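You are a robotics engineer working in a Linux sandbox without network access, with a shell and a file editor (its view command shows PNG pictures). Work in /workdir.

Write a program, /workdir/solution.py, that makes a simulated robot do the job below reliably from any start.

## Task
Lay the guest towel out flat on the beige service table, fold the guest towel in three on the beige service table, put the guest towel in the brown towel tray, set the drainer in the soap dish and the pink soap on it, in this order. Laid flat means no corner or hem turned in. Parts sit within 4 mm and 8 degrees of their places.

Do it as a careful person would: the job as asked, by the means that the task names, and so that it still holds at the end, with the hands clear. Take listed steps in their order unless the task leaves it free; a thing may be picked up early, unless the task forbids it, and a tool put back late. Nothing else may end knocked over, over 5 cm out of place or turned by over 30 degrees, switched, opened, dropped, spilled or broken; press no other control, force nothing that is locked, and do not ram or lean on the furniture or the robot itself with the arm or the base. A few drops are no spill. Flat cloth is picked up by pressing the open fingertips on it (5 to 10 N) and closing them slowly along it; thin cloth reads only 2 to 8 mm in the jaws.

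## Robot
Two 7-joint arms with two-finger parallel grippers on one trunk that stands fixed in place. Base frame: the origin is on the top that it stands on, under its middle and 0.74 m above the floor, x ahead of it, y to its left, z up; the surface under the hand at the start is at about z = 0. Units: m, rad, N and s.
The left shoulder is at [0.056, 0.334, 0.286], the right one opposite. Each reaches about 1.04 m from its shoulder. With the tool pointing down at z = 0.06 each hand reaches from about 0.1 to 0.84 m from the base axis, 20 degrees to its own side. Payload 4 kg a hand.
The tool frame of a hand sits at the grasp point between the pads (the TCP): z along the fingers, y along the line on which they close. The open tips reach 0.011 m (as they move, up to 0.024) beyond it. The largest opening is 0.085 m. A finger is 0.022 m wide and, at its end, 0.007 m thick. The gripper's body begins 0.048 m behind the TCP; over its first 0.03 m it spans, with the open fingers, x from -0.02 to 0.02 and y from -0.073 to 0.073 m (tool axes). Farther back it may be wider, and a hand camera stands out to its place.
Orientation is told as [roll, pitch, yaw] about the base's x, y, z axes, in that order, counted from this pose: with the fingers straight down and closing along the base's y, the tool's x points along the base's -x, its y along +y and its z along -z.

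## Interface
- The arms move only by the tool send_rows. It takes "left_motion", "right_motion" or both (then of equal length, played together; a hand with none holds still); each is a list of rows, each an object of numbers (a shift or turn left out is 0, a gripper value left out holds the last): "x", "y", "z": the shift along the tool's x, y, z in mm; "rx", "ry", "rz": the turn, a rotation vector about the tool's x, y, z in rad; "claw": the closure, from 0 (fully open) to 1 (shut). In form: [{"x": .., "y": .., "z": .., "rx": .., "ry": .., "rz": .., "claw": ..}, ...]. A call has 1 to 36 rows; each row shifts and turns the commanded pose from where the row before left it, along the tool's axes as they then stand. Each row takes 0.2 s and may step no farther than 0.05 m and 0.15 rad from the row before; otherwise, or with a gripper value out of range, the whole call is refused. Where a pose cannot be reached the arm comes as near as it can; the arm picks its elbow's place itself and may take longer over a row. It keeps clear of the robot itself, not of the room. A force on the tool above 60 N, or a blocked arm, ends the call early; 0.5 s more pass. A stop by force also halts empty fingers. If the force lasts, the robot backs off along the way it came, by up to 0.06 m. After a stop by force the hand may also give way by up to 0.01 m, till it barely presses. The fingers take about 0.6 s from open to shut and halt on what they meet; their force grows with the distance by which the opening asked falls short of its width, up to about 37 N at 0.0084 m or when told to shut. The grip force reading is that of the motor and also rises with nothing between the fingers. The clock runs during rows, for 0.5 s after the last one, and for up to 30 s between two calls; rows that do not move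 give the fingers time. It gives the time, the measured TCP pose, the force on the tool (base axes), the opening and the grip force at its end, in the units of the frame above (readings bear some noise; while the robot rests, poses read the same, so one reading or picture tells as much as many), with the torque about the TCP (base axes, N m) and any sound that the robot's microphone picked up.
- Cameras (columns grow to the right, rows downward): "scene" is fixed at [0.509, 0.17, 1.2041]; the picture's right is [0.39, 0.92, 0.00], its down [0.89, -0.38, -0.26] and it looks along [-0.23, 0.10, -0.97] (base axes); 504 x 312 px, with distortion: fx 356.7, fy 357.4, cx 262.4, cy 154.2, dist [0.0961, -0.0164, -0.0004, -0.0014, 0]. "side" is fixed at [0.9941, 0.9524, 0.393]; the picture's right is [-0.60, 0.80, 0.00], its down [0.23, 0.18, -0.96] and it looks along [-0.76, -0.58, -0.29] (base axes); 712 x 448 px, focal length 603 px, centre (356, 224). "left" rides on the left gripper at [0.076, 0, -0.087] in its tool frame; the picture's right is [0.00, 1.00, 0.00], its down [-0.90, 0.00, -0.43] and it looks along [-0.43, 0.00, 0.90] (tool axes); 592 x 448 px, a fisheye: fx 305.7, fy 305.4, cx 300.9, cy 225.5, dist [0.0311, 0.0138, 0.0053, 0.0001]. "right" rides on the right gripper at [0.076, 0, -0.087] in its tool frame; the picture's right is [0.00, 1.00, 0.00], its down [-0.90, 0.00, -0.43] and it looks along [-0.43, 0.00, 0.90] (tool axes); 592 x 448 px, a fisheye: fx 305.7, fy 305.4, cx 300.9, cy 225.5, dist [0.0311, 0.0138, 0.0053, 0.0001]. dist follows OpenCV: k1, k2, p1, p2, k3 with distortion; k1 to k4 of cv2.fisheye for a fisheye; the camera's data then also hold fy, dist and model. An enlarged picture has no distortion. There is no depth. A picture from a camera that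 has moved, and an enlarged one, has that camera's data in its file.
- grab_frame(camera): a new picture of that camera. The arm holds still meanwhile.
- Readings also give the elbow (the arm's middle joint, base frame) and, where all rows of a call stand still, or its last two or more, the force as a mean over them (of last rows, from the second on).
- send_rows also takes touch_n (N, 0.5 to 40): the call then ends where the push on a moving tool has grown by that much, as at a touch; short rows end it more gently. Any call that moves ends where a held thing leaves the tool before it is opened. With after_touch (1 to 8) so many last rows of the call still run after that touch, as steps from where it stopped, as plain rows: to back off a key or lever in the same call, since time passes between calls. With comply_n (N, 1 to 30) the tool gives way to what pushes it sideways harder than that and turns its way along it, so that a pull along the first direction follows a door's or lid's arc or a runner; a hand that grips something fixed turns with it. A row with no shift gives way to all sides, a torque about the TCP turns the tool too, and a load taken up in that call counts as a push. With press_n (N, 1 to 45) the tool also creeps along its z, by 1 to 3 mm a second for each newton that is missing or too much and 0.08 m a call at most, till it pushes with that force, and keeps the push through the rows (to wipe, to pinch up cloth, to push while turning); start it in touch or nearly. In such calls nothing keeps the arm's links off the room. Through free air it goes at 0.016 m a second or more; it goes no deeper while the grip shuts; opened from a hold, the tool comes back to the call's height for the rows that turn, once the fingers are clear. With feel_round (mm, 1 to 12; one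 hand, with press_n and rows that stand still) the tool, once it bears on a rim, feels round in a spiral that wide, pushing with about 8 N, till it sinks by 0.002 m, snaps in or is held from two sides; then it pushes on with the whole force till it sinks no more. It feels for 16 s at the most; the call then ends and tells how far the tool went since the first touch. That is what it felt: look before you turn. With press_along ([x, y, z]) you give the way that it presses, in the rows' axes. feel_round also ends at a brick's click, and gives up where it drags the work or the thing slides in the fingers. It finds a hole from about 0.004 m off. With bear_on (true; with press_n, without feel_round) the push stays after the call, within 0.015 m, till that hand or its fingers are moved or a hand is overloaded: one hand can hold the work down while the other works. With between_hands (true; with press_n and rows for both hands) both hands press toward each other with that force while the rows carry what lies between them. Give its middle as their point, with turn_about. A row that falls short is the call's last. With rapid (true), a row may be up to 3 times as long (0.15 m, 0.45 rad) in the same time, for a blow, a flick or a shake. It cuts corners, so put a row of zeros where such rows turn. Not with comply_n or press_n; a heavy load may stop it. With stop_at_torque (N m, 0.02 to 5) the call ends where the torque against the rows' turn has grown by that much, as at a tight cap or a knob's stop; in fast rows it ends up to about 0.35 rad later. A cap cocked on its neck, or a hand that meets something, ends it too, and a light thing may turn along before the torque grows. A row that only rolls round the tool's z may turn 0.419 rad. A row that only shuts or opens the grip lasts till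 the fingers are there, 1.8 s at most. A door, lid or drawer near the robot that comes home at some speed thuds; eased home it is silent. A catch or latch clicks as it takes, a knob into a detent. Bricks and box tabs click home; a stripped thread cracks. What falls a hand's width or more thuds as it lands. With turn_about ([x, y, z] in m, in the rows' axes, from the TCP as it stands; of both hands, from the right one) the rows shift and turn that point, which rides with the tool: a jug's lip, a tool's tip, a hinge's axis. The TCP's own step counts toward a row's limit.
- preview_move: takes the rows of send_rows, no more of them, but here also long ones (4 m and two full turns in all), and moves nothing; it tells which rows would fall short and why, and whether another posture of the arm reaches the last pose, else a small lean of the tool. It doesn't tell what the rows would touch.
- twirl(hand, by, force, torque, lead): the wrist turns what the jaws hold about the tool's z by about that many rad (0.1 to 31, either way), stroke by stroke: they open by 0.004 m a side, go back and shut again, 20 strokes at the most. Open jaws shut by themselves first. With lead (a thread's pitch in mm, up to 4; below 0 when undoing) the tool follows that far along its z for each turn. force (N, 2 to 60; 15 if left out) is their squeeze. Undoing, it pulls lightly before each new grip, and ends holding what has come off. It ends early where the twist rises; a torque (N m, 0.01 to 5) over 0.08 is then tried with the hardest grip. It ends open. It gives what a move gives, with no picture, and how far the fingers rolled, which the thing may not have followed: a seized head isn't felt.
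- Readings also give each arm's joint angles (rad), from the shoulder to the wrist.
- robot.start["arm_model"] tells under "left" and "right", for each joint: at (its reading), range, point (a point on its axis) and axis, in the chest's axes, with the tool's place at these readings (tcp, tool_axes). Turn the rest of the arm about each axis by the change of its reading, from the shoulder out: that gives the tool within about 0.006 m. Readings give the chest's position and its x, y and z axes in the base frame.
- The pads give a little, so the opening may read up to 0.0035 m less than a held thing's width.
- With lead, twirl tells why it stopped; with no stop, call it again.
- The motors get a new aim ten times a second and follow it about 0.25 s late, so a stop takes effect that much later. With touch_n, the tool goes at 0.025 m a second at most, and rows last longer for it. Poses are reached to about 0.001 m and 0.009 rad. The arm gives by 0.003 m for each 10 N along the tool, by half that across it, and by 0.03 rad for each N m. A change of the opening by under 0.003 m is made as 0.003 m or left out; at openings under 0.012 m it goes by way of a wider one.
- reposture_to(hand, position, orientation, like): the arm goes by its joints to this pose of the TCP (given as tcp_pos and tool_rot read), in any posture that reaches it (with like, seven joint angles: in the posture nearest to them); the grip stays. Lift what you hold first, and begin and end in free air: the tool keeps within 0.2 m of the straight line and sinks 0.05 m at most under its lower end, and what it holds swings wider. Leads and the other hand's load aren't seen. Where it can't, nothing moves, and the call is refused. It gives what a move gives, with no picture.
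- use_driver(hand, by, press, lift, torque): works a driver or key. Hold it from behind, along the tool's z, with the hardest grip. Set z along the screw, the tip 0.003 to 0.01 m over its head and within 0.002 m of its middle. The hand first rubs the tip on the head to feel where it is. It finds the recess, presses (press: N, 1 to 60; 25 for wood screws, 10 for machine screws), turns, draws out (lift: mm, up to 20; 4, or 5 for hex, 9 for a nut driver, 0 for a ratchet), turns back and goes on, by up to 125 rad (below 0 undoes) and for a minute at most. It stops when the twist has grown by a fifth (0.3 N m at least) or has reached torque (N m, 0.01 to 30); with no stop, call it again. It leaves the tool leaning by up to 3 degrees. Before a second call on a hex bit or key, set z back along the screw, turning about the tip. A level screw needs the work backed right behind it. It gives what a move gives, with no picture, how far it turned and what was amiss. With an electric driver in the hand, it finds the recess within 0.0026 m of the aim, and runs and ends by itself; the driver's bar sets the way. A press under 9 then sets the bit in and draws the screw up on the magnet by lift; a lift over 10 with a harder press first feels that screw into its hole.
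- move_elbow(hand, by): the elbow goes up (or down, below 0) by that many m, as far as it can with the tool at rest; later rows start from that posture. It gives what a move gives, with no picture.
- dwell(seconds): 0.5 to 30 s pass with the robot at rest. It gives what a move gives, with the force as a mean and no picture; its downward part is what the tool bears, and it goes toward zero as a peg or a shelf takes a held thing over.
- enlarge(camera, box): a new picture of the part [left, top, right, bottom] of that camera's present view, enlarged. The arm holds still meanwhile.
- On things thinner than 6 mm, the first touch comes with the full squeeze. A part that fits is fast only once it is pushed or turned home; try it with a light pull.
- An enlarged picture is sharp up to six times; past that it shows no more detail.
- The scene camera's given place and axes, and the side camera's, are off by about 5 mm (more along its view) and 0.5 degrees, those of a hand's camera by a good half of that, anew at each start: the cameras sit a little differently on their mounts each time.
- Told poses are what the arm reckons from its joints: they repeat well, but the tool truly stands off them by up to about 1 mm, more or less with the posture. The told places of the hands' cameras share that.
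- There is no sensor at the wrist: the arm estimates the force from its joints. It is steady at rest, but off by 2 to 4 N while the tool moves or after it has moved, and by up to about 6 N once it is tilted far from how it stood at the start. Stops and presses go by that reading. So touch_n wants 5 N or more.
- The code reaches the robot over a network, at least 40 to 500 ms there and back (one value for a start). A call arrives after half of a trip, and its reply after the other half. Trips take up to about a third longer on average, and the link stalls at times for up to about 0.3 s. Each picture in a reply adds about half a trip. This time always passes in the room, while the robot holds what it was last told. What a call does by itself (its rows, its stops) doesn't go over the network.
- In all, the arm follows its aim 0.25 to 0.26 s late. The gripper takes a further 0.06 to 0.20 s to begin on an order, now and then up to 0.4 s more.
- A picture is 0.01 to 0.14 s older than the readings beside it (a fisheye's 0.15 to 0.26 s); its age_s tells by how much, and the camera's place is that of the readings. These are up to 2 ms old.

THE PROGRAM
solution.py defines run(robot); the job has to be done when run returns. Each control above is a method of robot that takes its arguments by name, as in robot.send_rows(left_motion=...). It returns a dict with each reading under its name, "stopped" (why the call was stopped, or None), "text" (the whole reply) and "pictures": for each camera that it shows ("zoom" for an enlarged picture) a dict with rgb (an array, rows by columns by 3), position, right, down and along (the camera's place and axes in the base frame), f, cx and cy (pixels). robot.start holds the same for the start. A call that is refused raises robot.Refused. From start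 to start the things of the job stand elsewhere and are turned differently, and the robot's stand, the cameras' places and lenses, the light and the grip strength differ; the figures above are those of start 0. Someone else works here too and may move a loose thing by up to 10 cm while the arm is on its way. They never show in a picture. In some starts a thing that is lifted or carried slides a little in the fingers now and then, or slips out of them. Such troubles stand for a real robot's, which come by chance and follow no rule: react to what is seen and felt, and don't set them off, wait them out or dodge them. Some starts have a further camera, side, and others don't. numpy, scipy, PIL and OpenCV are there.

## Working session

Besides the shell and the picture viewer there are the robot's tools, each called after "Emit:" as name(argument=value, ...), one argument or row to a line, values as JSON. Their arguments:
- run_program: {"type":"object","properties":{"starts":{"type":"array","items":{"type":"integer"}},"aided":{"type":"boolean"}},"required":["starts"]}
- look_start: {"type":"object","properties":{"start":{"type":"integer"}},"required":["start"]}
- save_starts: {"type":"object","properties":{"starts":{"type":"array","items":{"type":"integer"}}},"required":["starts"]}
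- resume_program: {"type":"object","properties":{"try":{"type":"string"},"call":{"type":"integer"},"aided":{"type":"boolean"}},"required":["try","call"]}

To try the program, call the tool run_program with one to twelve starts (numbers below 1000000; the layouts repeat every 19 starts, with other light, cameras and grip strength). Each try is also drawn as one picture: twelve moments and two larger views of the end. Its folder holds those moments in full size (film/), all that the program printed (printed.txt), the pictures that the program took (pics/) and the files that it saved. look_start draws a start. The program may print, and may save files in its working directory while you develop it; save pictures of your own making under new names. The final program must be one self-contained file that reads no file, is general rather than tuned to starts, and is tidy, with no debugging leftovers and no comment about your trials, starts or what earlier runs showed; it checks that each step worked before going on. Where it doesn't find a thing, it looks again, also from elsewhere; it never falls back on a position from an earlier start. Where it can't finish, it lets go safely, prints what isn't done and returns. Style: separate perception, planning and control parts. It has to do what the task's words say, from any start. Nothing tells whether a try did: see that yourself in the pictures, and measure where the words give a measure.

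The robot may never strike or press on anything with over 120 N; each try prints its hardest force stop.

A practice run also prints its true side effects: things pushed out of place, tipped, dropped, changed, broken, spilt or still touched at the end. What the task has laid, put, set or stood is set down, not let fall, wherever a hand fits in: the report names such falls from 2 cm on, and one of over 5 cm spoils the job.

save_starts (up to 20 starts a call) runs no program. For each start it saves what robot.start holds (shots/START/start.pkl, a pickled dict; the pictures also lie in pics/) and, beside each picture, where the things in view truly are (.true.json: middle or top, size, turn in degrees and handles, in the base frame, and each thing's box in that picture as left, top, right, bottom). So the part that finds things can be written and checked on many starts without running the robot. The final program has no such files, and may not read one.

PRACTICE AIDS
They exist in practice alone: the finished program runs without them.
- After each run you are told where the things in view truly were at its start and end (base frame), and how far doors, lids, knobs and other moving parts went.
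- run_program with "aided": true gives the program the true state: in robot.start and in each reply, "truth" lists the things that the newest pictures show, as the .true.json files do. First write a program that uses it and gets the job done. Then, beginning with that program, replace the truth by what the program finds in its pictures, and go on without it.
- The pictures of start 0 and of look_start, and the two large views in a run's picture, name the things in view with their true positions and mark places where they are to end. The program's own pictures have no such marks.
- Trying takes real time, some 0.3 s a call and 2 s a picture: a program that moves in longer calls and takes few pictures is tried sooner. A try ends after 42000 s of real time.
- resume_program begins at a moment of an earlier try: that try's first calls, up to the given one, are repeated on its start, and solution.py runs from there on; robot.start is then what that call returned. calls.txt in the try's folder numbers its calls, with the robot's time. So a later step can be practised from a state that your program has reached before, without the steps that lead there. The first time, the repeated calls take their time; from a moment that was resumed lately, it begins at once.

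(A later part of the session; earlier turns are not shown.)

View /workdir/view/scene.png

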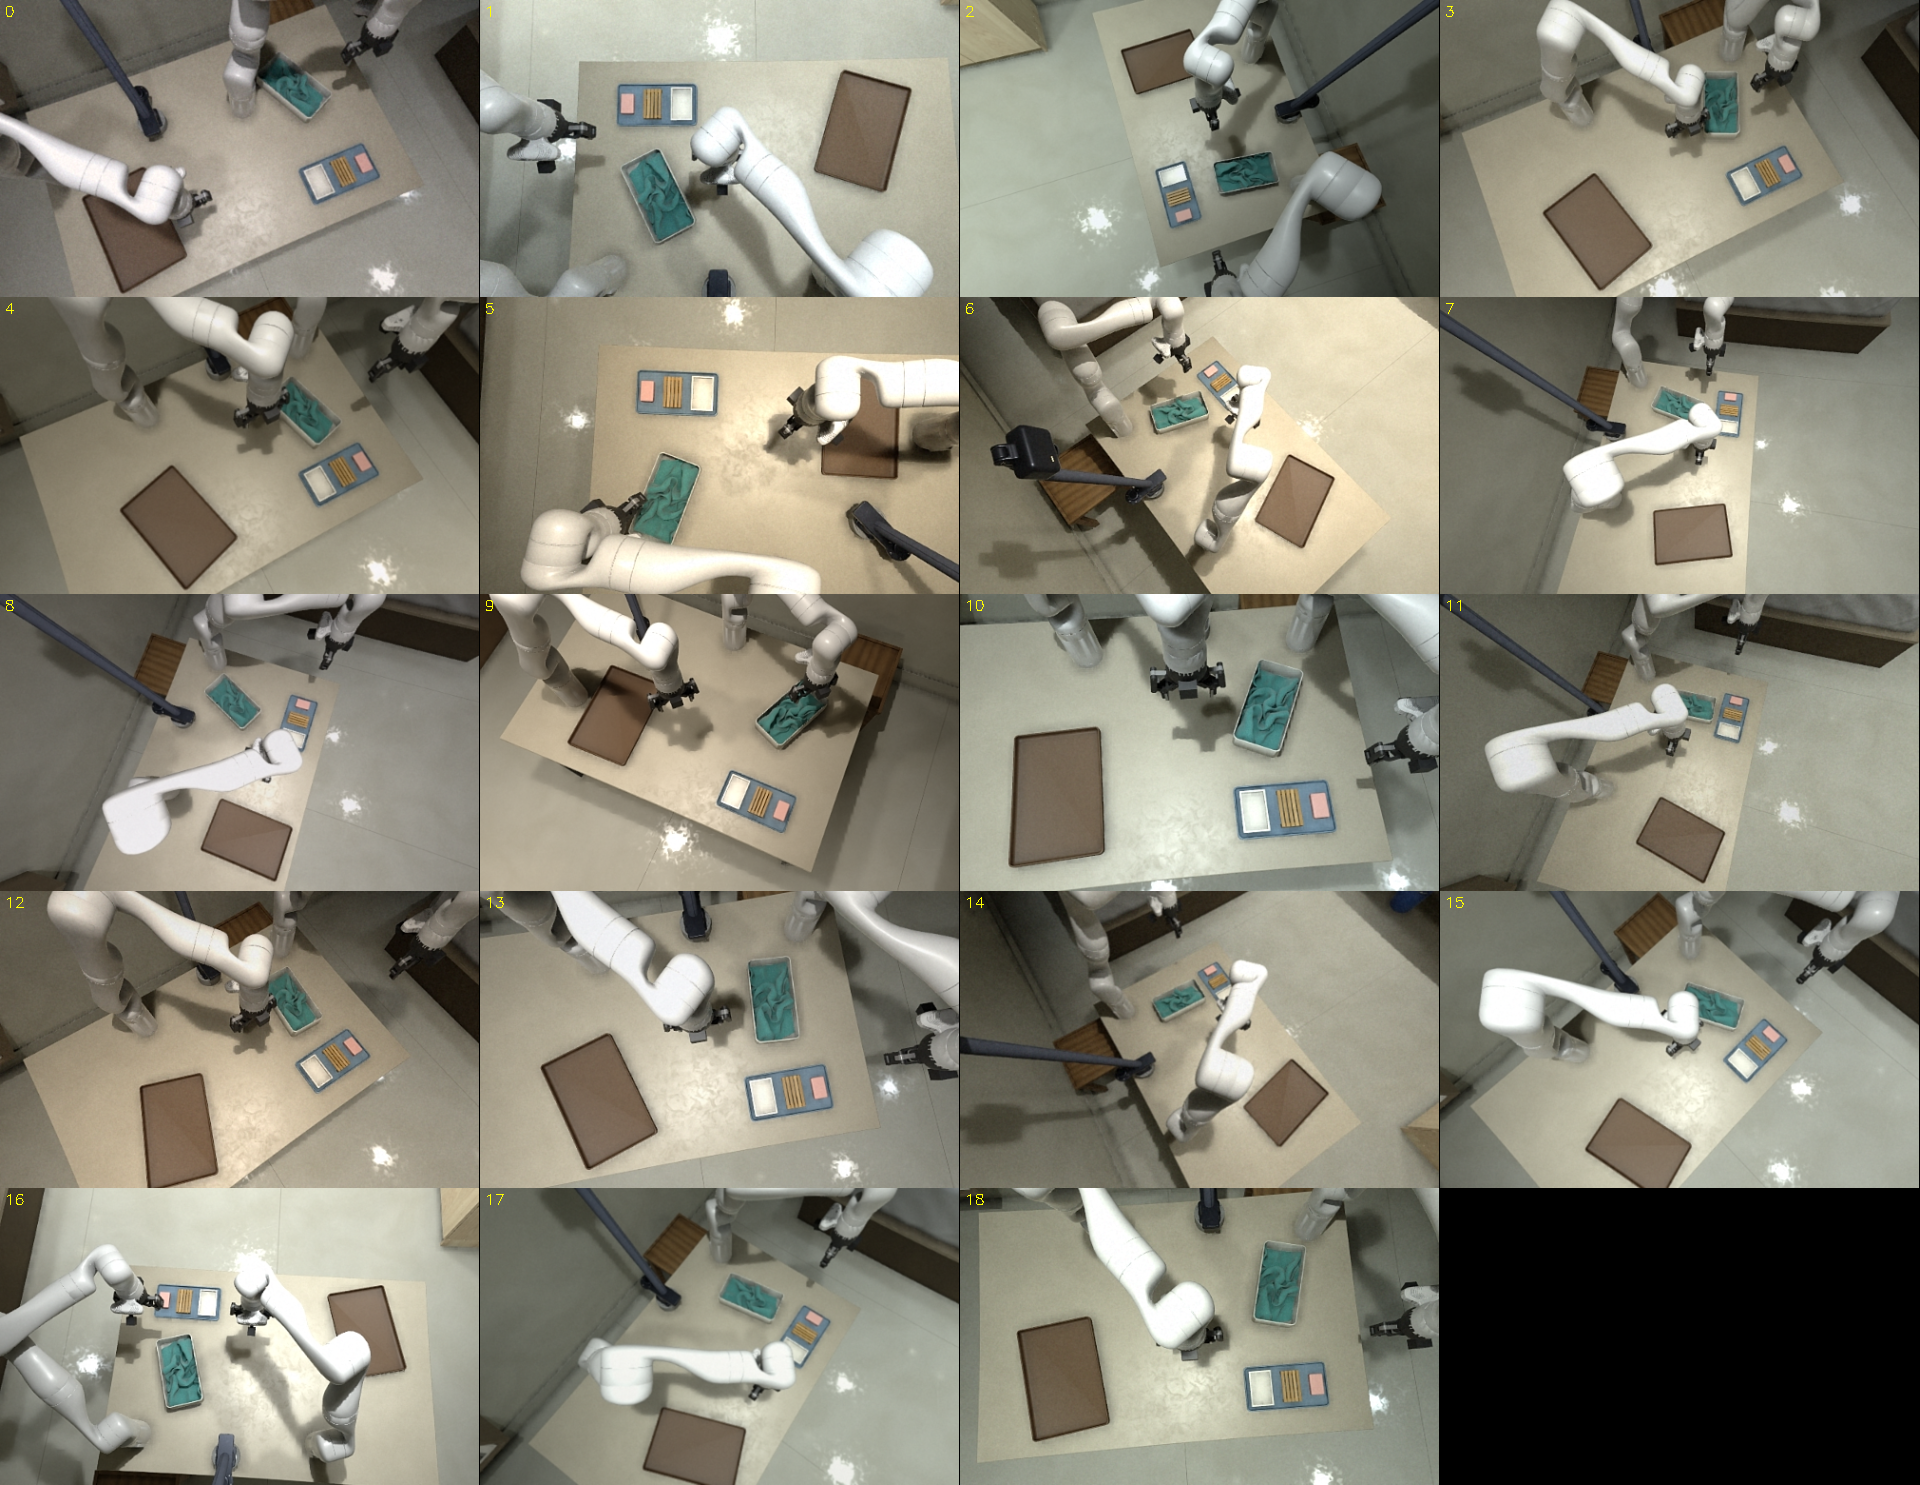

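View /workdir/view/left.png

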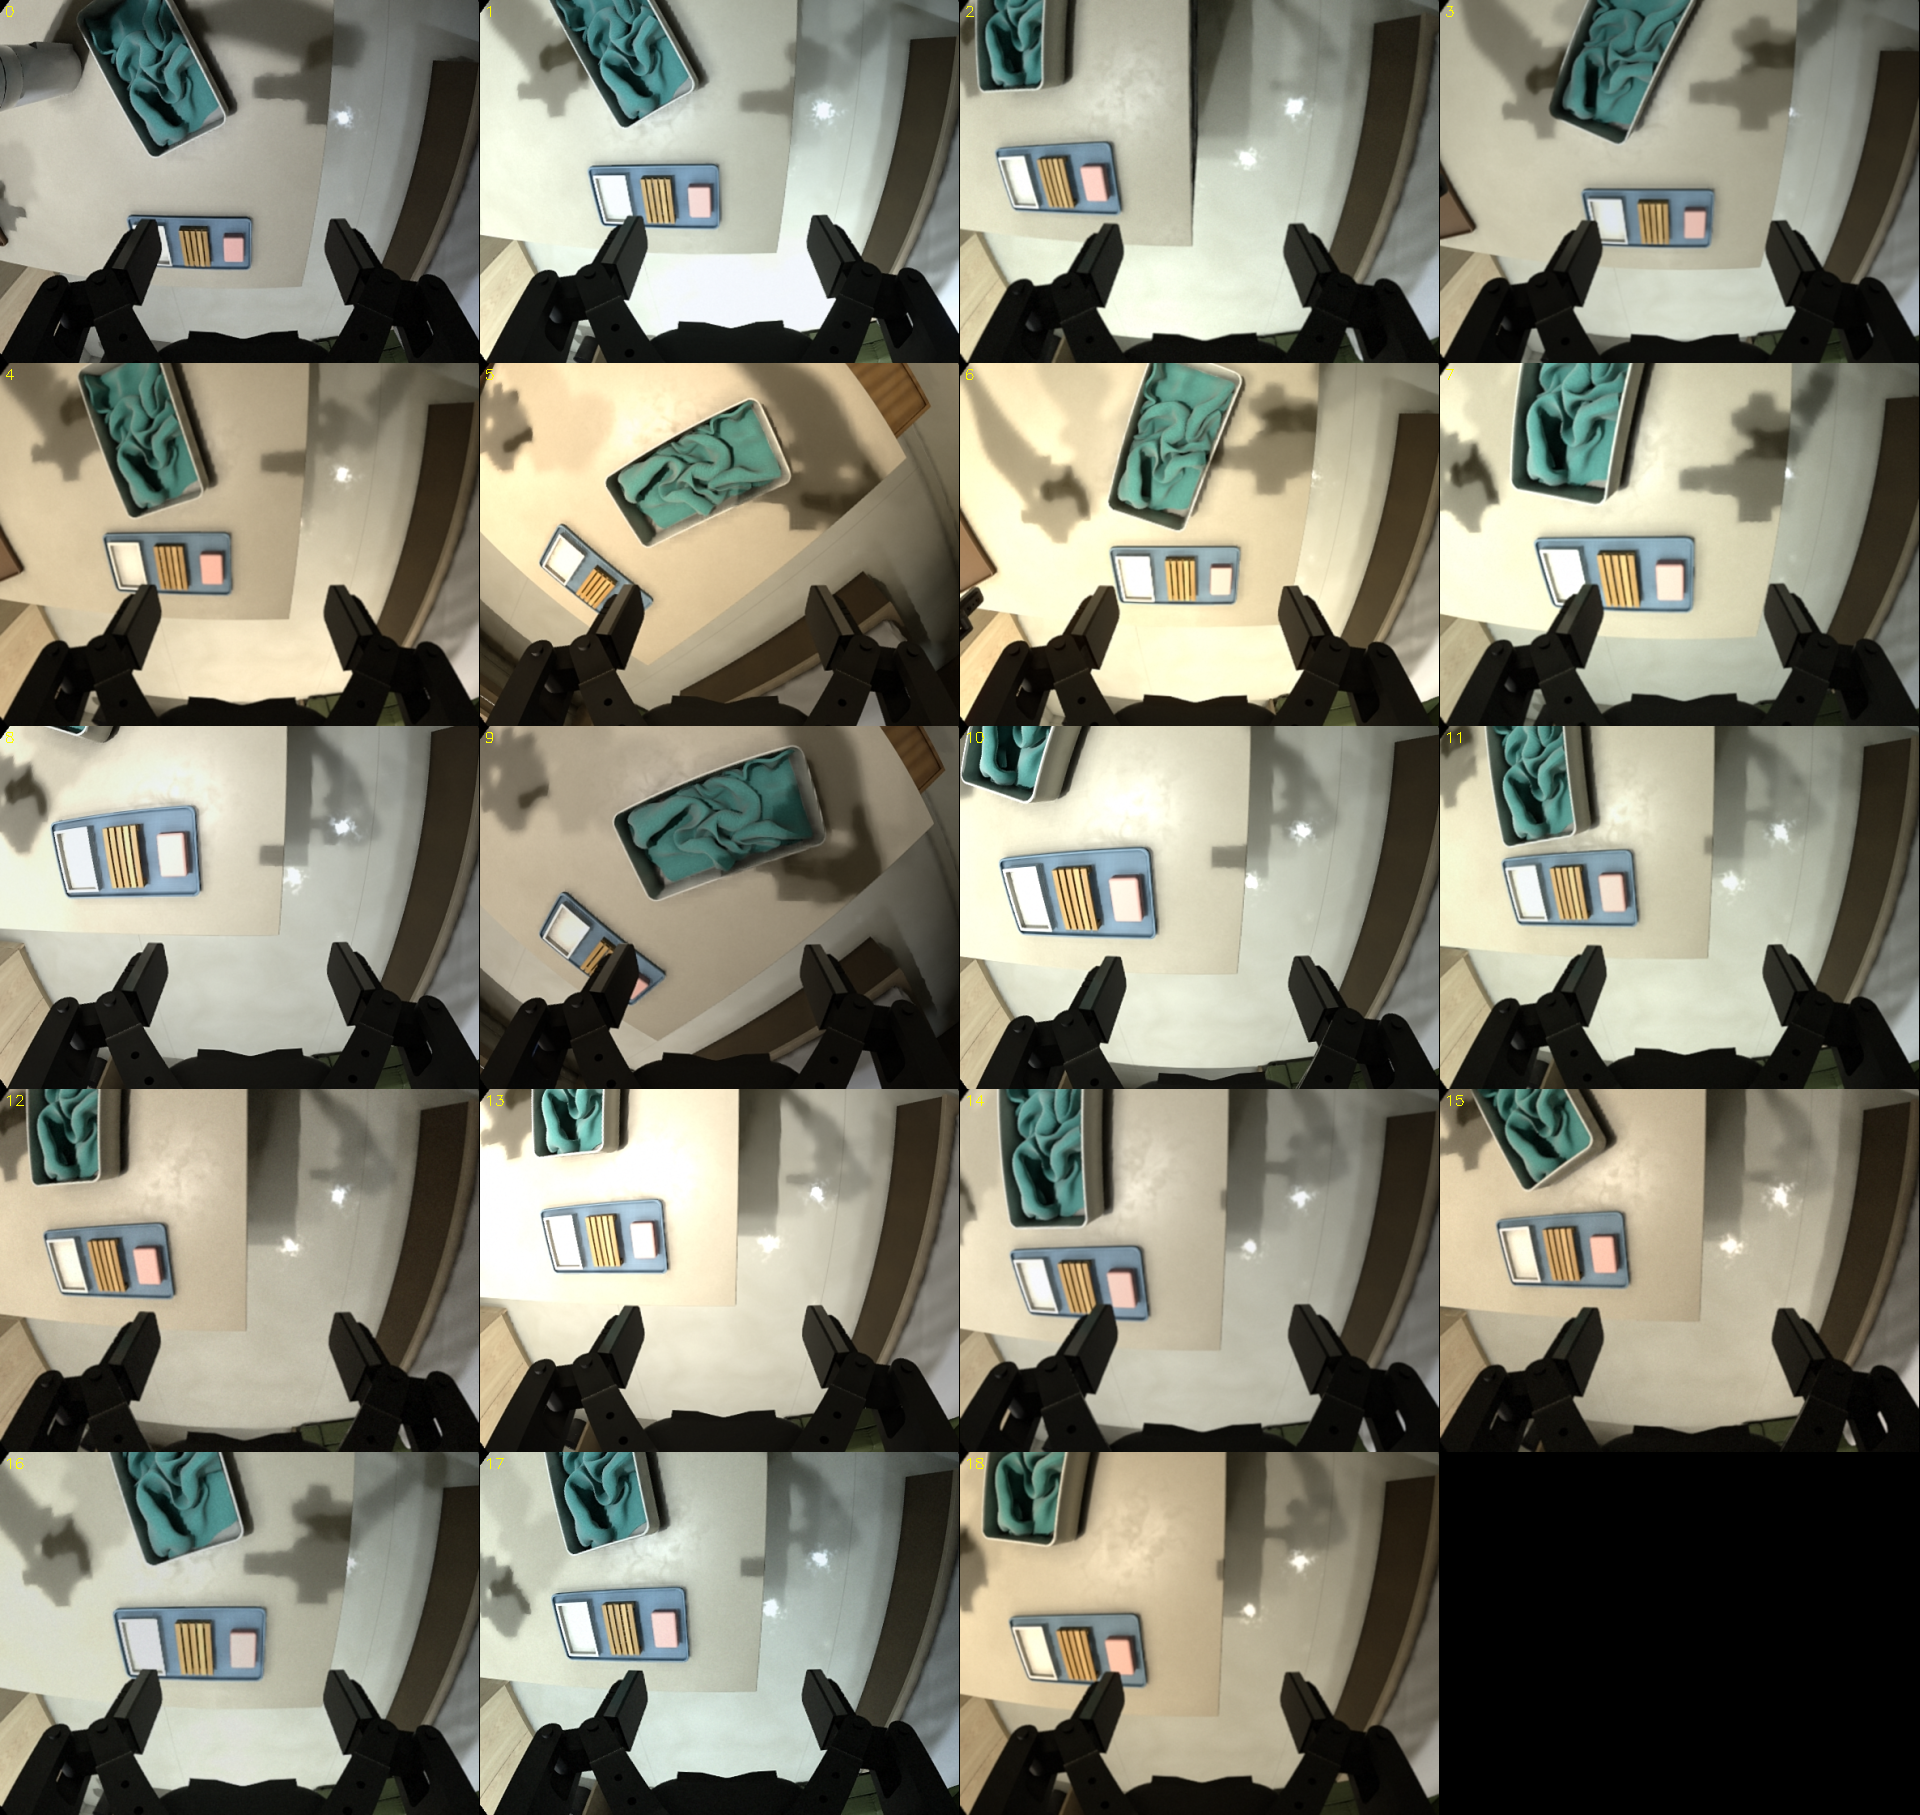

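View /workdir/view/side.png

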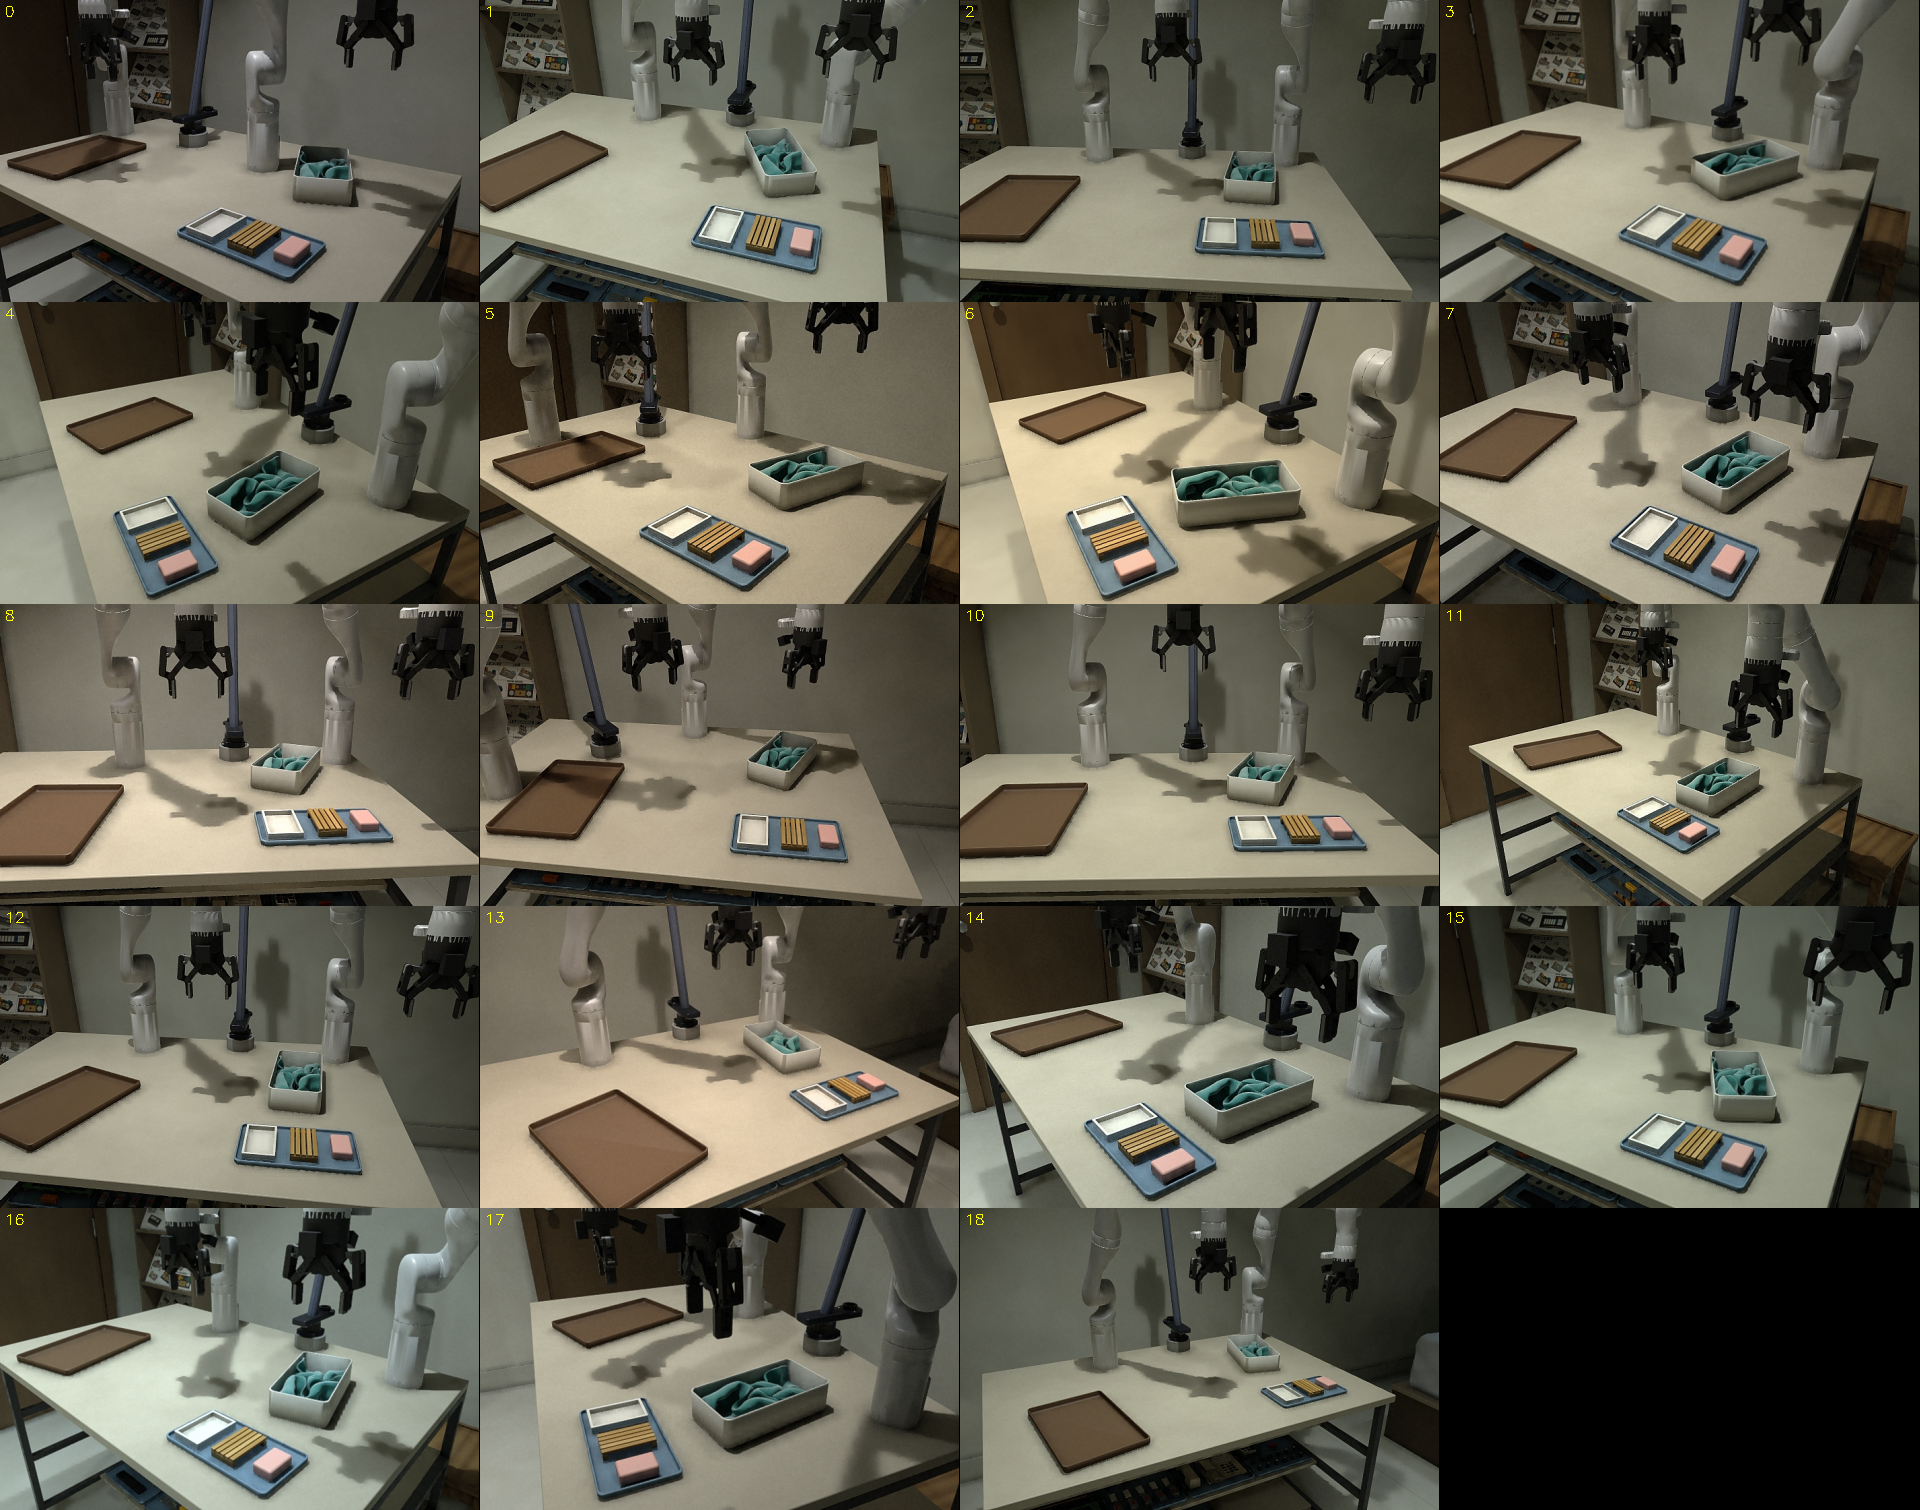

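Emit:
look_start(
  start=1,
)

```text
t: 0.0
left_tcp_pos: [0.424, 0.3398, 0.3312]
left_tool_rot: [0.0, 0.0, -0.001]
left_wrist_force: [0.2, 0.6, 0.3]
left_wrist_torque: [-0.1, 0.04, 0.0]
left_opening: 0.0853
left_grasp_force: 0.1
left_joint angles: [-0.988, 0.654, -1.691, 1.609, 0.649, 1.613, 2.442]
left_elbow: [0.188, 0.5469, 0.6231]
right_tcp_pos: [0.3763, -0.0167, 0.2717]
right_tool_rot: [0.0, -0.002, 0.0]
right_wrist_force: [0.1, -0.4, 0.1]
right_wrist_torque: [0.07, 0.01, 0.06]
right_opening: 0.0853
right_grasp_force: 0.1
right_joint angles: [0.747, 0.358, -0.045, 1.534, 0.017, 1.25, 2.347]
right_elbow: [0.1719, -0.234, 0.6801]
chest position: [-0.0001, 0.0001, 0.2859]
chest axes: [[1.0, 0.0, 0.0], [0.0, 1.0, 0.0], [0.0, 0.0, 1.0]]
pictures: runs/002_start1/pics/000_scene.png, runs/002_start1/pics/000_right.png, runs/002_start1/pics/000_left.png, runs/002_start1/pics/000_side.png
```

```bash
cd /workdir; mkdir -p dev; cat > dev/base.py <<'EOF'
import math, time, pickle
import cv2
import numpy as np
from scipy.spatial.transform import Rotation as Rot

DOWN = np.diag([-1.0, 1.0, -1.0])

def rot(yaw=0.0, pitch=0.0, roll=0.0):
    return Rot.from_euler('xyz', [roll, pitch, yaw]).as_matrix() @ DOWN

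class View:
    def __init__(s, p):
        s.rgb = np.asarray(p['rgb']); s.pos = np.array(p['position'], float)
        A = np.array([p['right'], p['down'], p['along']], float)
        u, _, vt = np.linalg.svd(A); s.R = u @ vt
        s.fx = p['f']; s.fy = p.get('fy', p['f']); s.cx = p['cx']; s.cy = p['cy']
        s.model = p.get('model'); s.dist = np.array(p.get('dist', [0]*5), float)
    def project(s, P):
        P = np.asarray(P, float); c = (P - s.pos) @ s.R.T
        x, y, z = c[..., 0], c[..., 1], c[..., 2]
        if s.model == 'fisheye':
            r = np.hypot(x, y) + 1e-12; th = np.arctan2(r, z); t2 = th*th; k = s.dist
            d = th*(1+t2*(k[0]+t2*(k[1]+t2*(k[2]+t2*k[3]))))/r
            u, v = x*d, y*d
        else:
            z = np.maximum(z, 1e-6); u, v = x/z, y/z
            if s.model:
                k1, k2, p1, p2, k3 = s.dist; r2 = np.minimum(u*u+v*v, 3); g = 1+r2*(k1+r2*(k2+r2*k3))
                u, v = u*g+2*p1*u*v+p2*(r2+2*u*u), v*g+p1*(r2+2*v*v)+2*p2*u*v
        return np.stack([s.fx*u+s.cx, s.fy*v+s.cy], -1)

class Rig:
    def __init__(s, robot):
        s.r = robot; s.last = robot.start; s.truth = robot.start.get('truth'); s.n = 0
    def note(s, rep, what=''):
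        if 'left_tcp_pos' in rep: s.last = rep
        if rep.get('truth'): s.truth = rep['truth']
        s.n += 1
        return rep
    def pos(s, h): return np.array(s.last[h+'_tcp_pos'], float)
    def R(s, h):
        r = s.last[h+'_tool_rot']; return rot(r[2], r[1], r[0])
    def thing(s, name):
        T = s.truth['things'] if isinstance(s.truth, dict) else s.truth
        for t in T:
            if t['name'] == name: return t
    def show(s, tag=''):
        L = s.last
        print(f"[{s.n}] {tag} t={L['t']} stop={L.get('stopped')} wall={time.time()-T0:.0f}")
        for h in ('left', 'right'):
            print('   ', h, L[h+'_tcp_pos'], L[h+'_tool_rot'], 'F', L[h+'_wrist_force'], 'open', L[h+'_opening'], 'g', L[h+'_grasp_force'], 'q', L[h+'_joint angles'])
    def rows(s, h, path):
        p, R = s.pos(h), s.R(h); out = []
        for q, Q, c in path:
            d = R.T @ (np.asarray(q) - p) * 1000; w = Rot.from_matrix(R.T @ Q).as_rotvec()
            row = dict(x=d[0], y=d[1], z=d[2], rx=w[0], ry=w[1], rz=w[2])
            if c is not None: row['claw'] = c
            out.append({k: float(v) for k, v in row.items()}); p, R = np.asarray(q), Q
        return out
    def play(s, paths, **kw):
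        n = max(len(p) for p in paths.values())
        paths = {h: p + [p[-1]]*(n-len(p)) for h, p in paths.items()}
        for i in range(0, n, 36):
            rep = s.note(s.r.send_rows(**{h+'_motion': s.rows(h, p[i:i+36]) for h, p in paths.items()}, **kw))
            if rep.get('stopped'): break
        return rep
    def go(s, step=0.045, turn=0.14, **t):
        kw = {k: t.pop(k) for k in list(t) if k not in ('left', 'right')}
        # each hand: list of waypoints (pos, R or None, claw or None)
        t = {h: (w if isinstance(w, list) else [w]) for h, w in t.items()}
        cur = {h: (s.pos(h), s.R(h)) for h in t}; paths = {h: [] for h in t}
        for k in range(max(len(w) for w in t.values())):
            seg = {}; n = 1
            for h, W in t.items():
                w = W[min(k, len(W)-1)]; w = tuple(w) + (None,)*(3-len(w))
                p0, R0 = cur[h]; p1 = p0 if w[0] is None else np.array(w[0], float); R1 = R0 if w[1] is None else w[1]
                rv = Rot.from_matrix(R1 @ R0.T).as_rotvec()
                n = max(n, math.ceil(np.linalg.norm(p1-p0)/step), math.ceil(np.linalg.norm(rv)/turn))
                seg[h] = (p0, R0, p1, rv, w[2]); cur[h] = (p1, R1)
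            for h, (p0, R0, p1, rv, c) in seg.items():
                for i in range(1, n+1):
                    paths[h].append((p0+(p1-p0)*i/n, Rot.from_rotvec(rv*i/n).as_matrix() @ R0, c))
        return s.play(paths, **kw)
    def grab(s, cam):
        return s.note(s.r.grab_frame(camera=cam))
T0 = time.time()
EOF
cat > dev/e1.py <<'EOF'
def run(robot):
    g = Rig(robot); print(robot.start.keys()); print(g.truth)
    tub = g.thing('laundry tub'); c = np.array(tub['centre']); yaw = math.radians(tub['yaw']-90)
    rep = g.go(right=((0.35,-0.25,0.3),), left=((c[0]+0.0,c[1],0.25), rot(yaw, 0.0)))
    g.show('above'); print(rep.keys(), rep['pictures'].keys()); print(rep['text'])
    rep = g.grab('left'); print(rep.keys(), rep['text']); print(time.time()-T0)
    rep = g.go(left=((c[0]+0.05,c[1],0.2), rot(yaw, 0.0))); g.show()
    rep = g.grab('left'); print(time.time()-T0)
    rep = robot.enlarge(camera='left', box=[200,50,400,250]); print(rep['text']); print({k:(v if k!='rgb' else v.shape) for k,v in rep['pictures']['zoom'].items()}); print(time.time()-T0)
    rep = robot.enlarge(camera='scene', box=[100,100,300,300]); print(rep['text']); print({k:(v if k!='rgb' else v.shape) for k,v in rep['pictures']['zoom'].items()}); print(time.time()-T0)
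    rep = robot.preview_move(left_motion=[dict(x=-900)]); print(rep)
    rep = robot.preview_move(left_motion=[dict(y=-400,x=30)]); print(rep)
    rep = robot.preview_move(left_motion=[dict(y=-40,x=30)]); print(rep)
    print(time.time()-T0)
    g.note(robot.dwell(seconds=5)); g.show('dwell')
EOF
cat dev/base.py dev/e1.py > solution.py
```

```text
(no output)
```

Emit:
run_program(
  starts=[1],
  aided=true,
)

```text
start 1: the program ran to its end; ended at 12 s after 10 calls; force stops 0; side effects: none; picture: runs/003_start1/film.png
truly, at the start (base frame, m): guest towel middle [0.288, 0.183, 0.024], its own corners [[0.411, 0.2, 0.007], [0.35, 0.286, 0.007], [0.164, 0.192, 0.024], [0.203, 0.074, 0.048]], 27% lying open; beige service table top [0.33, -0.15, 0.0], turned 90.0 degrees; towel tray top [0.489, -0.467, 0.004], turned 72.0 degrees; soap drainer middle [0.58, 0.214, 0.014], turned 180.0 degrees; guest soap middle [0.58, 0.294, 0.015], turned 180.0 degrees; laundry tub middle [0.287, 0.185, 0.033], turned 117.0 degrees; soap dish middle [0.58, 0.12, 0.012], turned 180.0 degrees; soap tray middle [0.58, 0.2, 0.006], turned 90.0 degrees
truly, at the end (base frame, m): guest towel middle [0.288, 0.183, 0.024], its own corners [[0.411, 0.2, 0.007], [0.35, 0.286, 0.007], [0.164, 0.192, 0.024], [0.203, 0.074, 0.048]], 27% lying open; beige service table top [0.33, -0.15, 0.0], turned 90.0 degrees; towel tray top [0.489, -0.467, 0.004], turned 72.0 degrees; soap drainer middle [0.58, 0.214, 0.014], turned 180.0 degrees; guest soap middle [0.58, 0.294, 0.015], turned 180.0 degrees; laundry tub middle [0.287, 0.185, 0.033], turned 117.0 degrees; soap tray middle [0.58, 0.2, 0.006], turned 90.0 degrees; soap dish middle [0.58, 0.12, 0.012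], turned 180.0 degrees; brown towel tray middle [0.489, -0.467, 0.011], turned 72.0 degrees
04, 0.024]}, {'name': 'guest soap', 'centre': [0.58, 0.294, 0.015], 'size': [0.066, 0.042, 0.022], 'yaw': 180.0, 'tilt': 0, 'foot_top_z': [0.004, 0.026]}, {'name': 'laundry tub', 'centre': [0.287, 0.185, 0.033], 'size': [0.135, 0.26, 0.065], 'yaw': 117.0, 'tilt': 0, 'foot_top_z': [0.0, 0.065]}, {'name': 'soap tray', 'centre': [0.58, 0.2, 0.006], 'size': [0.26, 0.14, 0.012], 'yaw': 90.0, 'tilt': 0, 'foot_top_z': [0.0, 0.012]}, {'name': 'soap dish', 'centre': [0.58, 0.12, 0.012], 'size': [0.11, 0.07, 0.016], 'yaw': 180.0, 'tilt': 0, 'foot_top_z': [0.004, 0.02]}, {'name': 'brown towel tray', 'centre': [0.489, -0.467, 0.011], 'size': [0.23, 0.35, 0.022], 'yaw': 72.0, 'tilt': 0, 'foot_top_z': [0.0, 0.022]}], 'pictures': {}}
{'stopped': None, 'text': 'every row is in reach', 'every row is in reach': '', 'truth': [{'name': 'guest towel', 'centre': [0.288, 0.183, 0.024], 'corners': [[0.35, 0.286, 0.007], [0.154, 0.185, 0.031], [0.203, 0.074, 0.048], [0.418, 0.199, 0.023]], 'top_z': 0.062, 'own_corners': [[0.411, 0.2, 0.007], [0.35, 0.286, 0.007], [0.164, 0.192, 0.024], [0.203, 0.074, 0.048]], 'lies_open': 0.27}, {'name': 'beige service table', 'top': [0.33, -0.15, 0.0], 'size': [1.2, 0.78], 'yaw': 90.0}, {'name': 'towel tray', 'top': [0.489, -0.467, 0.004], 'size': [0.222, 0.342], 'yaw': 72.0}, {'name': 'soap drainer', 'centre': [0.58, 0.214, 0.014], 'size': [0.097, 0.057, 0.02], 'yaw': 180.0, 'tilt': 0, 'foot_top_z': [0.004, 0.024]}, {'name': 'guest soap', 'centre': [0.58, 0.294, 0.015], 'size': [0.066, 0.042, 0.022], 'yaw': 180.0, 'tilt': 0, 'foot_top_z': [0.004, 0.026]}, {'name': 'laundry tub', 'centre': [0.287, 0.185, 0.033], 'size': [0.135, 0.26, 0.065], 'yaw': 117.0, 'tilt': 0, 'foot_top_z':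 [0.0, 0.065]}, {'name': 'soap tray', 'centre': [0.58, 0.2, 0.006], 'size': [0.26, 0.14, 0.012], 'yaw': 90.0, 'tilt': 0, 'foot_top_z': [0.0, 0.012]}, {'name': 'soap dish', 'centre': [0.58, 0.12, 0.012], 'size': [0.11, 0.07, 0.016], 'yaw': 180.0, 'tilt': 0, 'foot_top_z': [0.004, 0.02]}, {'name': 'brown towel tray', 'centre': [0.489, -0.467, 0.011], 'size': [0.23, 0.35, 0.022], 'yaw': 72.0, 'tilt': 0, 'foot_top_z': [0.0, 0.022]}], 'pictures': {}}
17.663610696792603
[5] dwell t=11.4 stop=None wall=28
    left [0.3369, 0.1848, 0.199] [0.0, 0.0, 0.47] F [-1.6, -1.4, 0.8] open 0.0853 g 0.0 q [-0.503, 0.443, -1.304, 2.051, 0.504, 1.028, 1.618]
    right [0.3506, -0.2492, 0.3] [0.0, 0.0, 0.0] F [-0.6, -3.0, 0.2] open 0.0853 g 0.1 q [0.363, 0.003, 0.096, 1.881, 0.0, 1.257, 2.875]
```

```bash
cd /workdir; ls -R runs/003_start1; cat runs/003_start1/calls.txt; cut -c1-400 runs/003_start1/printed.txt | grep -v -E "^(left|right|chest)_?"
```

```text
runs/003_start1:
calls.txt
film
film.png
pics
printed.txt
solution.py

runs/003_start1/film:
00_0s.png
01_0s.png
02_5s.png
03_5s.png
04_5s.png
05_5s.png
06_11s.png
07_11s.png
08_11s.png
09_11s.png
10_12s.png
11_12s.png

runs/003_start1/pics:
000_left.json
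000_left.png
000_right.json
000_right.png
000_scene.json
000_scene.png
000_side.json
000_side.png
002_left.json
002_left.png
004_left.json
004_left.png
005_zoom.json
005_zoom.png
006_zoom.json
006_zoom.png
1 2.6 s send_rows
2 2.8 s grab_frame
3 4.0 s send_rows
4 4.3 s grab_frame
5 4.6 s enlarge
6 4.9 s enlarge
7 5.2 s preview_move
8 5.5 s preview_move
9 5.7 s preview_move
10 11.4 s dwell
dict_keys(['stopped', 'text', 't', 'left_tcp_pos', 'left_tool_rot', 'left_wrist_force', 'left_wrist_torque', 'left_opening', 'left_grasp_force', 'left_joint angles', 'left_elbow', 'right_tcp_pos', 'right_tool_rot', 'right_wrist_force', 'right_wrist_torque', 'right_opening', 'right_grasp_force', 'right_joint angles', 'right_elbow', 'chest position', 'chest axes', 'truth', 'pictures', 'arm_model'])
[{'name': 'guest towel', 'centre': [0.288, 0.183, 0.024], 'corners': [[0.35, 0.286, 0.007], [0.154, 0.185, 0.031], [0.203, 0.074, 0.048], [0.418, 0.199, 0.023]], 'top_z': 0.062, 'own_corners': [[0.411, 0.2, 0.007], [0.35, 0.286, 0.007], [0.164, 0.192, 0.024], [0.203, 0.074, 0.048]], 'lies_open': 0.27}, {'name': 'beige service table', 'top': [0.33, -0.15, 0.0], 'size': [1.2, 0.78], 'yaw': 90.0}, {'
[1] above t=2.6 stop=None wall=5
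    left [0.2866, 0.1848, 0.2506] [0.0, 0.0, 0.469] F [1.5, 0.8, 1.4] open 0.0853 g 0.1 q [-0.833, 0.284, -1.644, 2.049, 0.314, 1.134, 1.719]
    right [0.3505, -0.2493, 0.3] [0.0, 0.0, 0.0] F [-0.7, -3.0, 0.3] open 0.0853 g 0.1 q [0.363, 0.003, 0.096, 1.881, 0.0, 1.257, 2.875]
dict_keys(['stopped', 'text', 't', 'left_tcp_pos', 'left_tool_rot', 'left_wrist_force', 'left_wrist_torque', 'left_opening', 'left_grasp_force', 'left_joint angles', 'left_elbow', 'right_tcp_pos', 'right_tool_rot', 'right_wrist_force', 'right_wrist_torque', 'right_opening', 'right_grasp_force', 'right_joint angles', 'right_elbow', "left joints allow a turn about the tool's z of", "right joints all
t: 2.6
dict_keys(['stopped', 'text', 'taken', 'truth', 'pictures']) taken
7.380168914794922
[3]  t=4.0 stop=None wall=10
    left [0.3369, 0.1849, 0.1993] [0.004, 0.005, 0.47] F [0.6, -1.5, 2.4] open 0.0853 g 0.2 q [-0.501, 0.447, -1.304, 2.046, 0.503, 1.035, 1.621]
    right [0.3505, -0.2492, 0.3001] [0.0, -0.002, 0.0] F [-0.5, -3.1, 0.1] open 0.0853 g 0.0 q [0.363, 0.002, 0.096, 1.881, 0.0, 1.255, 2.873]
11.581360101699829
2.57 times; it has an f, cx and cy of its own
{'position': array([0.2693, 0.1506, 0.2857]), 'right': array([-4.513e-01,  8.924e-01, -7.000e-04]), 'down': array([0.8053, 0.4075, 0.4307]), 'along': array([ 0.3847,  0.1938, -0.9025]), 'f': 785.9, 'cx': 298.6, 'cy': 523.4, 'age_s': 0.153, 'rgb': (592, 592, 3)}
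13.534943580627441
1.58 times; it has an f, cx and cy of its own
{'position': array([ 0.2668, -0.0314,  1.1941]), 'right': array([-0.0095, -1.    ,  0.    ]), 'down': array([-0.9909,  0.0094, -0.1343]), 'along': array([ 0.1342, -0.0013, -0.9909]), 'f': 615.2, 'cx': 348.3, 'cy': 85.2, 'age_s': 0.104, 'rgb': (313, 504, 3)}
14.809811353683472
{'stopped': None, 'text': 'left hand would fall short: row 1 (row 1: joint 4 at its end (1 is at the shoulder); short by 0.427 m and 0.0 rad; no clear posture reaches the last pose from here)', 'left hand would fall short': 'row 1 (row 1: joint 4 at its end (1 is at the shoulder); short by 0.427 m and 0.0 rad; no clear posture reaches the last pose from here)', 'truth': [{'name': 'guest towel', 'c
{'stopped': None, 'text': 'every row is in reach', 'every row is in reach': '', 'truth': [{'name': 'guest towel', 'centre': [0.288, 0.183, 0.024], 'corners': [[0.35, 0.286, 0.007], [0.154, 0.185, 0.031], [0.203, 0.074, 0.048], [0.418, 0.199, 0.023]], 'top_z': 0.062, 'own_corners': [[0.411, 0.2, 0.007], [0.35, 0.286, 0.007], [0.164, 0.192, 0.024], [0.203, 0.074, 0.048]], 'lies_open': 0.27}, {'name'
{'stopped': None, 'text': 'every row is in reach', 'every row is in reach': '', 'truth': [{'name': 'guest towel', 'centre': [0.288, 0.183, 0.024], 'corners': [[0.35, 0.286, 0.007], [0.154, 0.185, 0.031], [0.203, 0.074, 0.048], [0.418, 0.199, 0.023]], 'top_z': 0.062, 'own_corners': [[0.411, 0.2, 0.007], [0.35, 0.286, 0.007], [0.164, 0.192, 0.024], [0.203, 0.074, 0.048]], 'lies_open': 0.27}, {'name'
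17.663610696792603
[5] dwell t=11.4 stop=None wall=28
    left [0.3369, 0.1848, 0.199] [0.0, 0.0, 0.47] F [-1.6, -1.4, 0.8] open 0.0853 g 0.0 q [-0.503, 0.443, -1.304, 2.051, 0.504, 1.028, 1.618]
    right [0.3506, -0.2492, 0.3] [0.0, 0.0, 0.0] F [-0.6, -3.0, 0.2] open 0.0853 g 0.1 q [0.363, 0.003, 0.096, 1.881, 0.0, 1.257, 2.875]
```

View /workdir/runs/003_start1/pics/004_left.png

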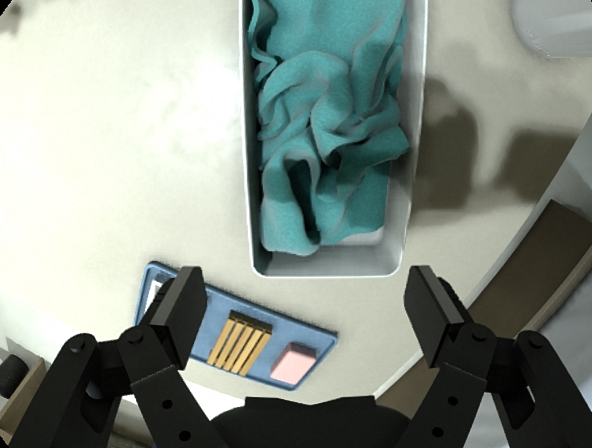

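View /workdir/runs/003_start1/film.png

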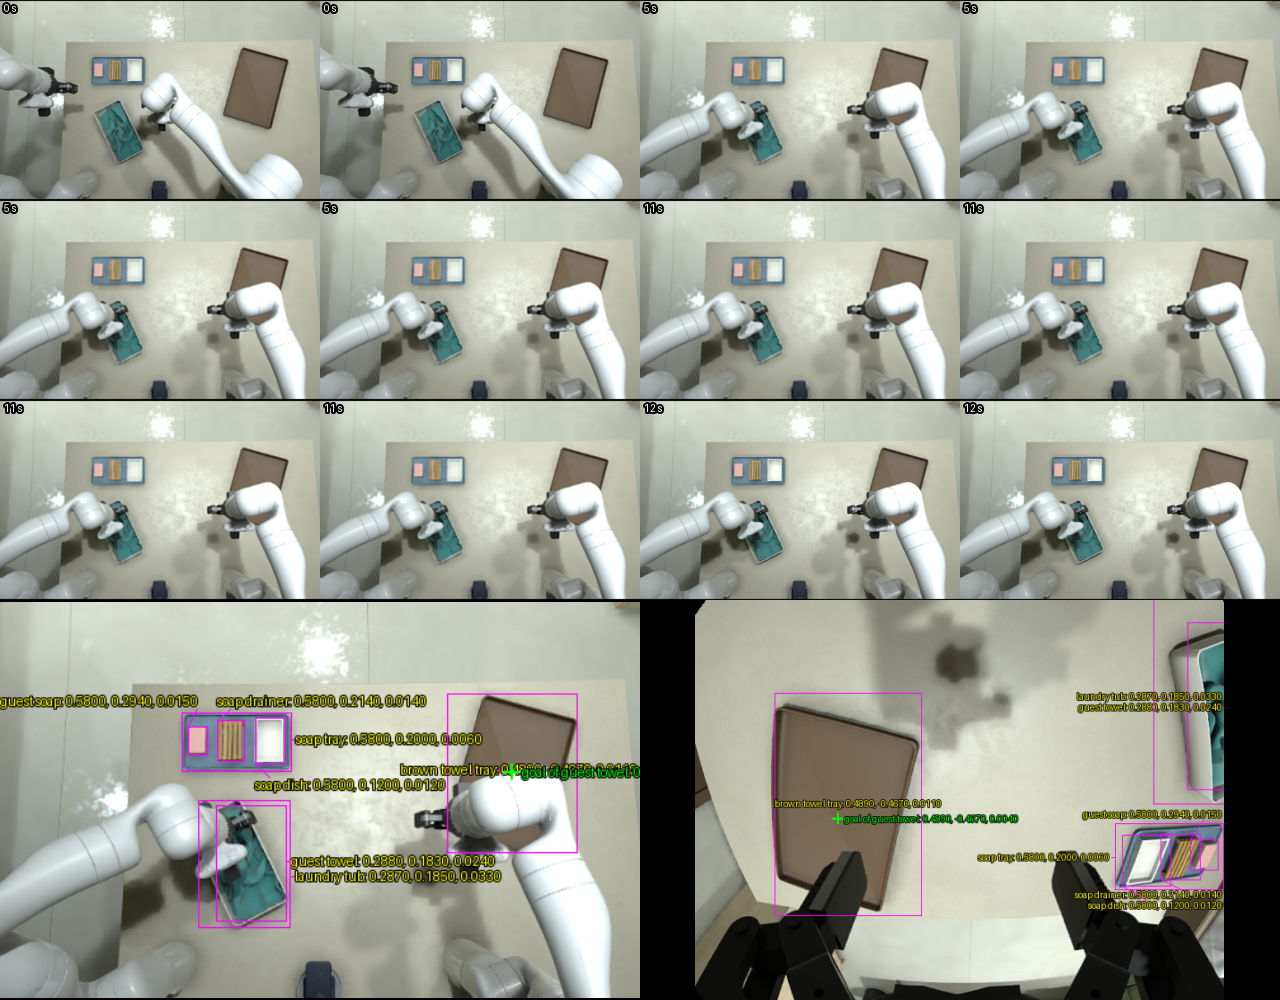

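```bash
cd /workdir; sed -n 6,32p runs/003_start1/printed.txt | cut -c1-700
```

```text
dict_keys(['stopped', 'text', 't', 'left_tcp_pos', 'left_tool_rot', 'left_wrist_force', 'left_wrist_torque', 'left_opening', 'left_grasp_force', 'left_joint angles', 'left_elbow', 'right_tcp_pos', 'right_tool_rot', 'right_wrist_force', 'right_wrist_torque', 'right_opening', 'right_grasp_force', 'right_joint angles', 'right_elbow', "left joints allow a turn about the tool's z of", "right joints allow a turn about the tool's z of", 'chest position', 'chest axes', 'truth', 'pictures']) dict_keys([])
t: 2.6
left_tcp_pos: [0.2866, 0.1848, 0.2506]
left_tool_rot: [0.0, 0.0, 0.469]
left_wrist_force: [1.5, 0.8, 1.4]
left_wrist_torque: [-0.05, 0.04, 0.05]
left_opening: 0.0853
left_grasp_force: 0.1
left_joint angles: [-0.833, 0.284, -1.644, 2.049, 0.314, 1.134, 1.719]
left_elbow: [0.1269, 0.4209, 0.691]
right_tcp_pos: [0.3505, -0.2493, 0.3]
right_tool_rot: [0.0, 0.0, 0.0]
right_wrist_force: [-0.7, -3.0, 0.3]
right_wrist_torque: [0.24, -0.04, -0.12]
right_opening: 0.0853
right_grasp_force: 0.1
right_joint angles: [0.363, 0.003, 0.096, 1.881, 0.0, 1.257, 2.875]
right_elbow: [0.0639, -0.334, 0.7068]
left joints allow a turn about the tool's z of: [2.443, -5.061]
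right joints allow a turn about the tool's z of: [5.934, -0.175]
chest position: [-0.0001, 0.0001, 0.2859]
chest axes: [[1.0, 0.0, 0.0], [0.0, 1.0, 0.0], [0.0, 0.0, 1.0]]
dict_keys(['stopped', 'text', 'taken', 'truth', 'pictures']) taken
7.380168914794922
[3]  t=4.0 stop=None wall=10
    left [0.3369, 0.1849, 0.1993] [0.004, 0.005, 0.47] F [0.6, -1.5, 2.4] open 0.0853 g 0.2 q [-0.501, 0.447, -1.304, 2.046, 0.503, 1.035, 1.621]
    right [0.3505, -0.2492, 0.3001] [0.0, -0.002, 0.0] F [-0.5, -3.1, 0.1] open 0.0853 g 0.0 q [0.363, 0.002, 0.096, 1.881, 0.0, 1.255, 2.873]
```

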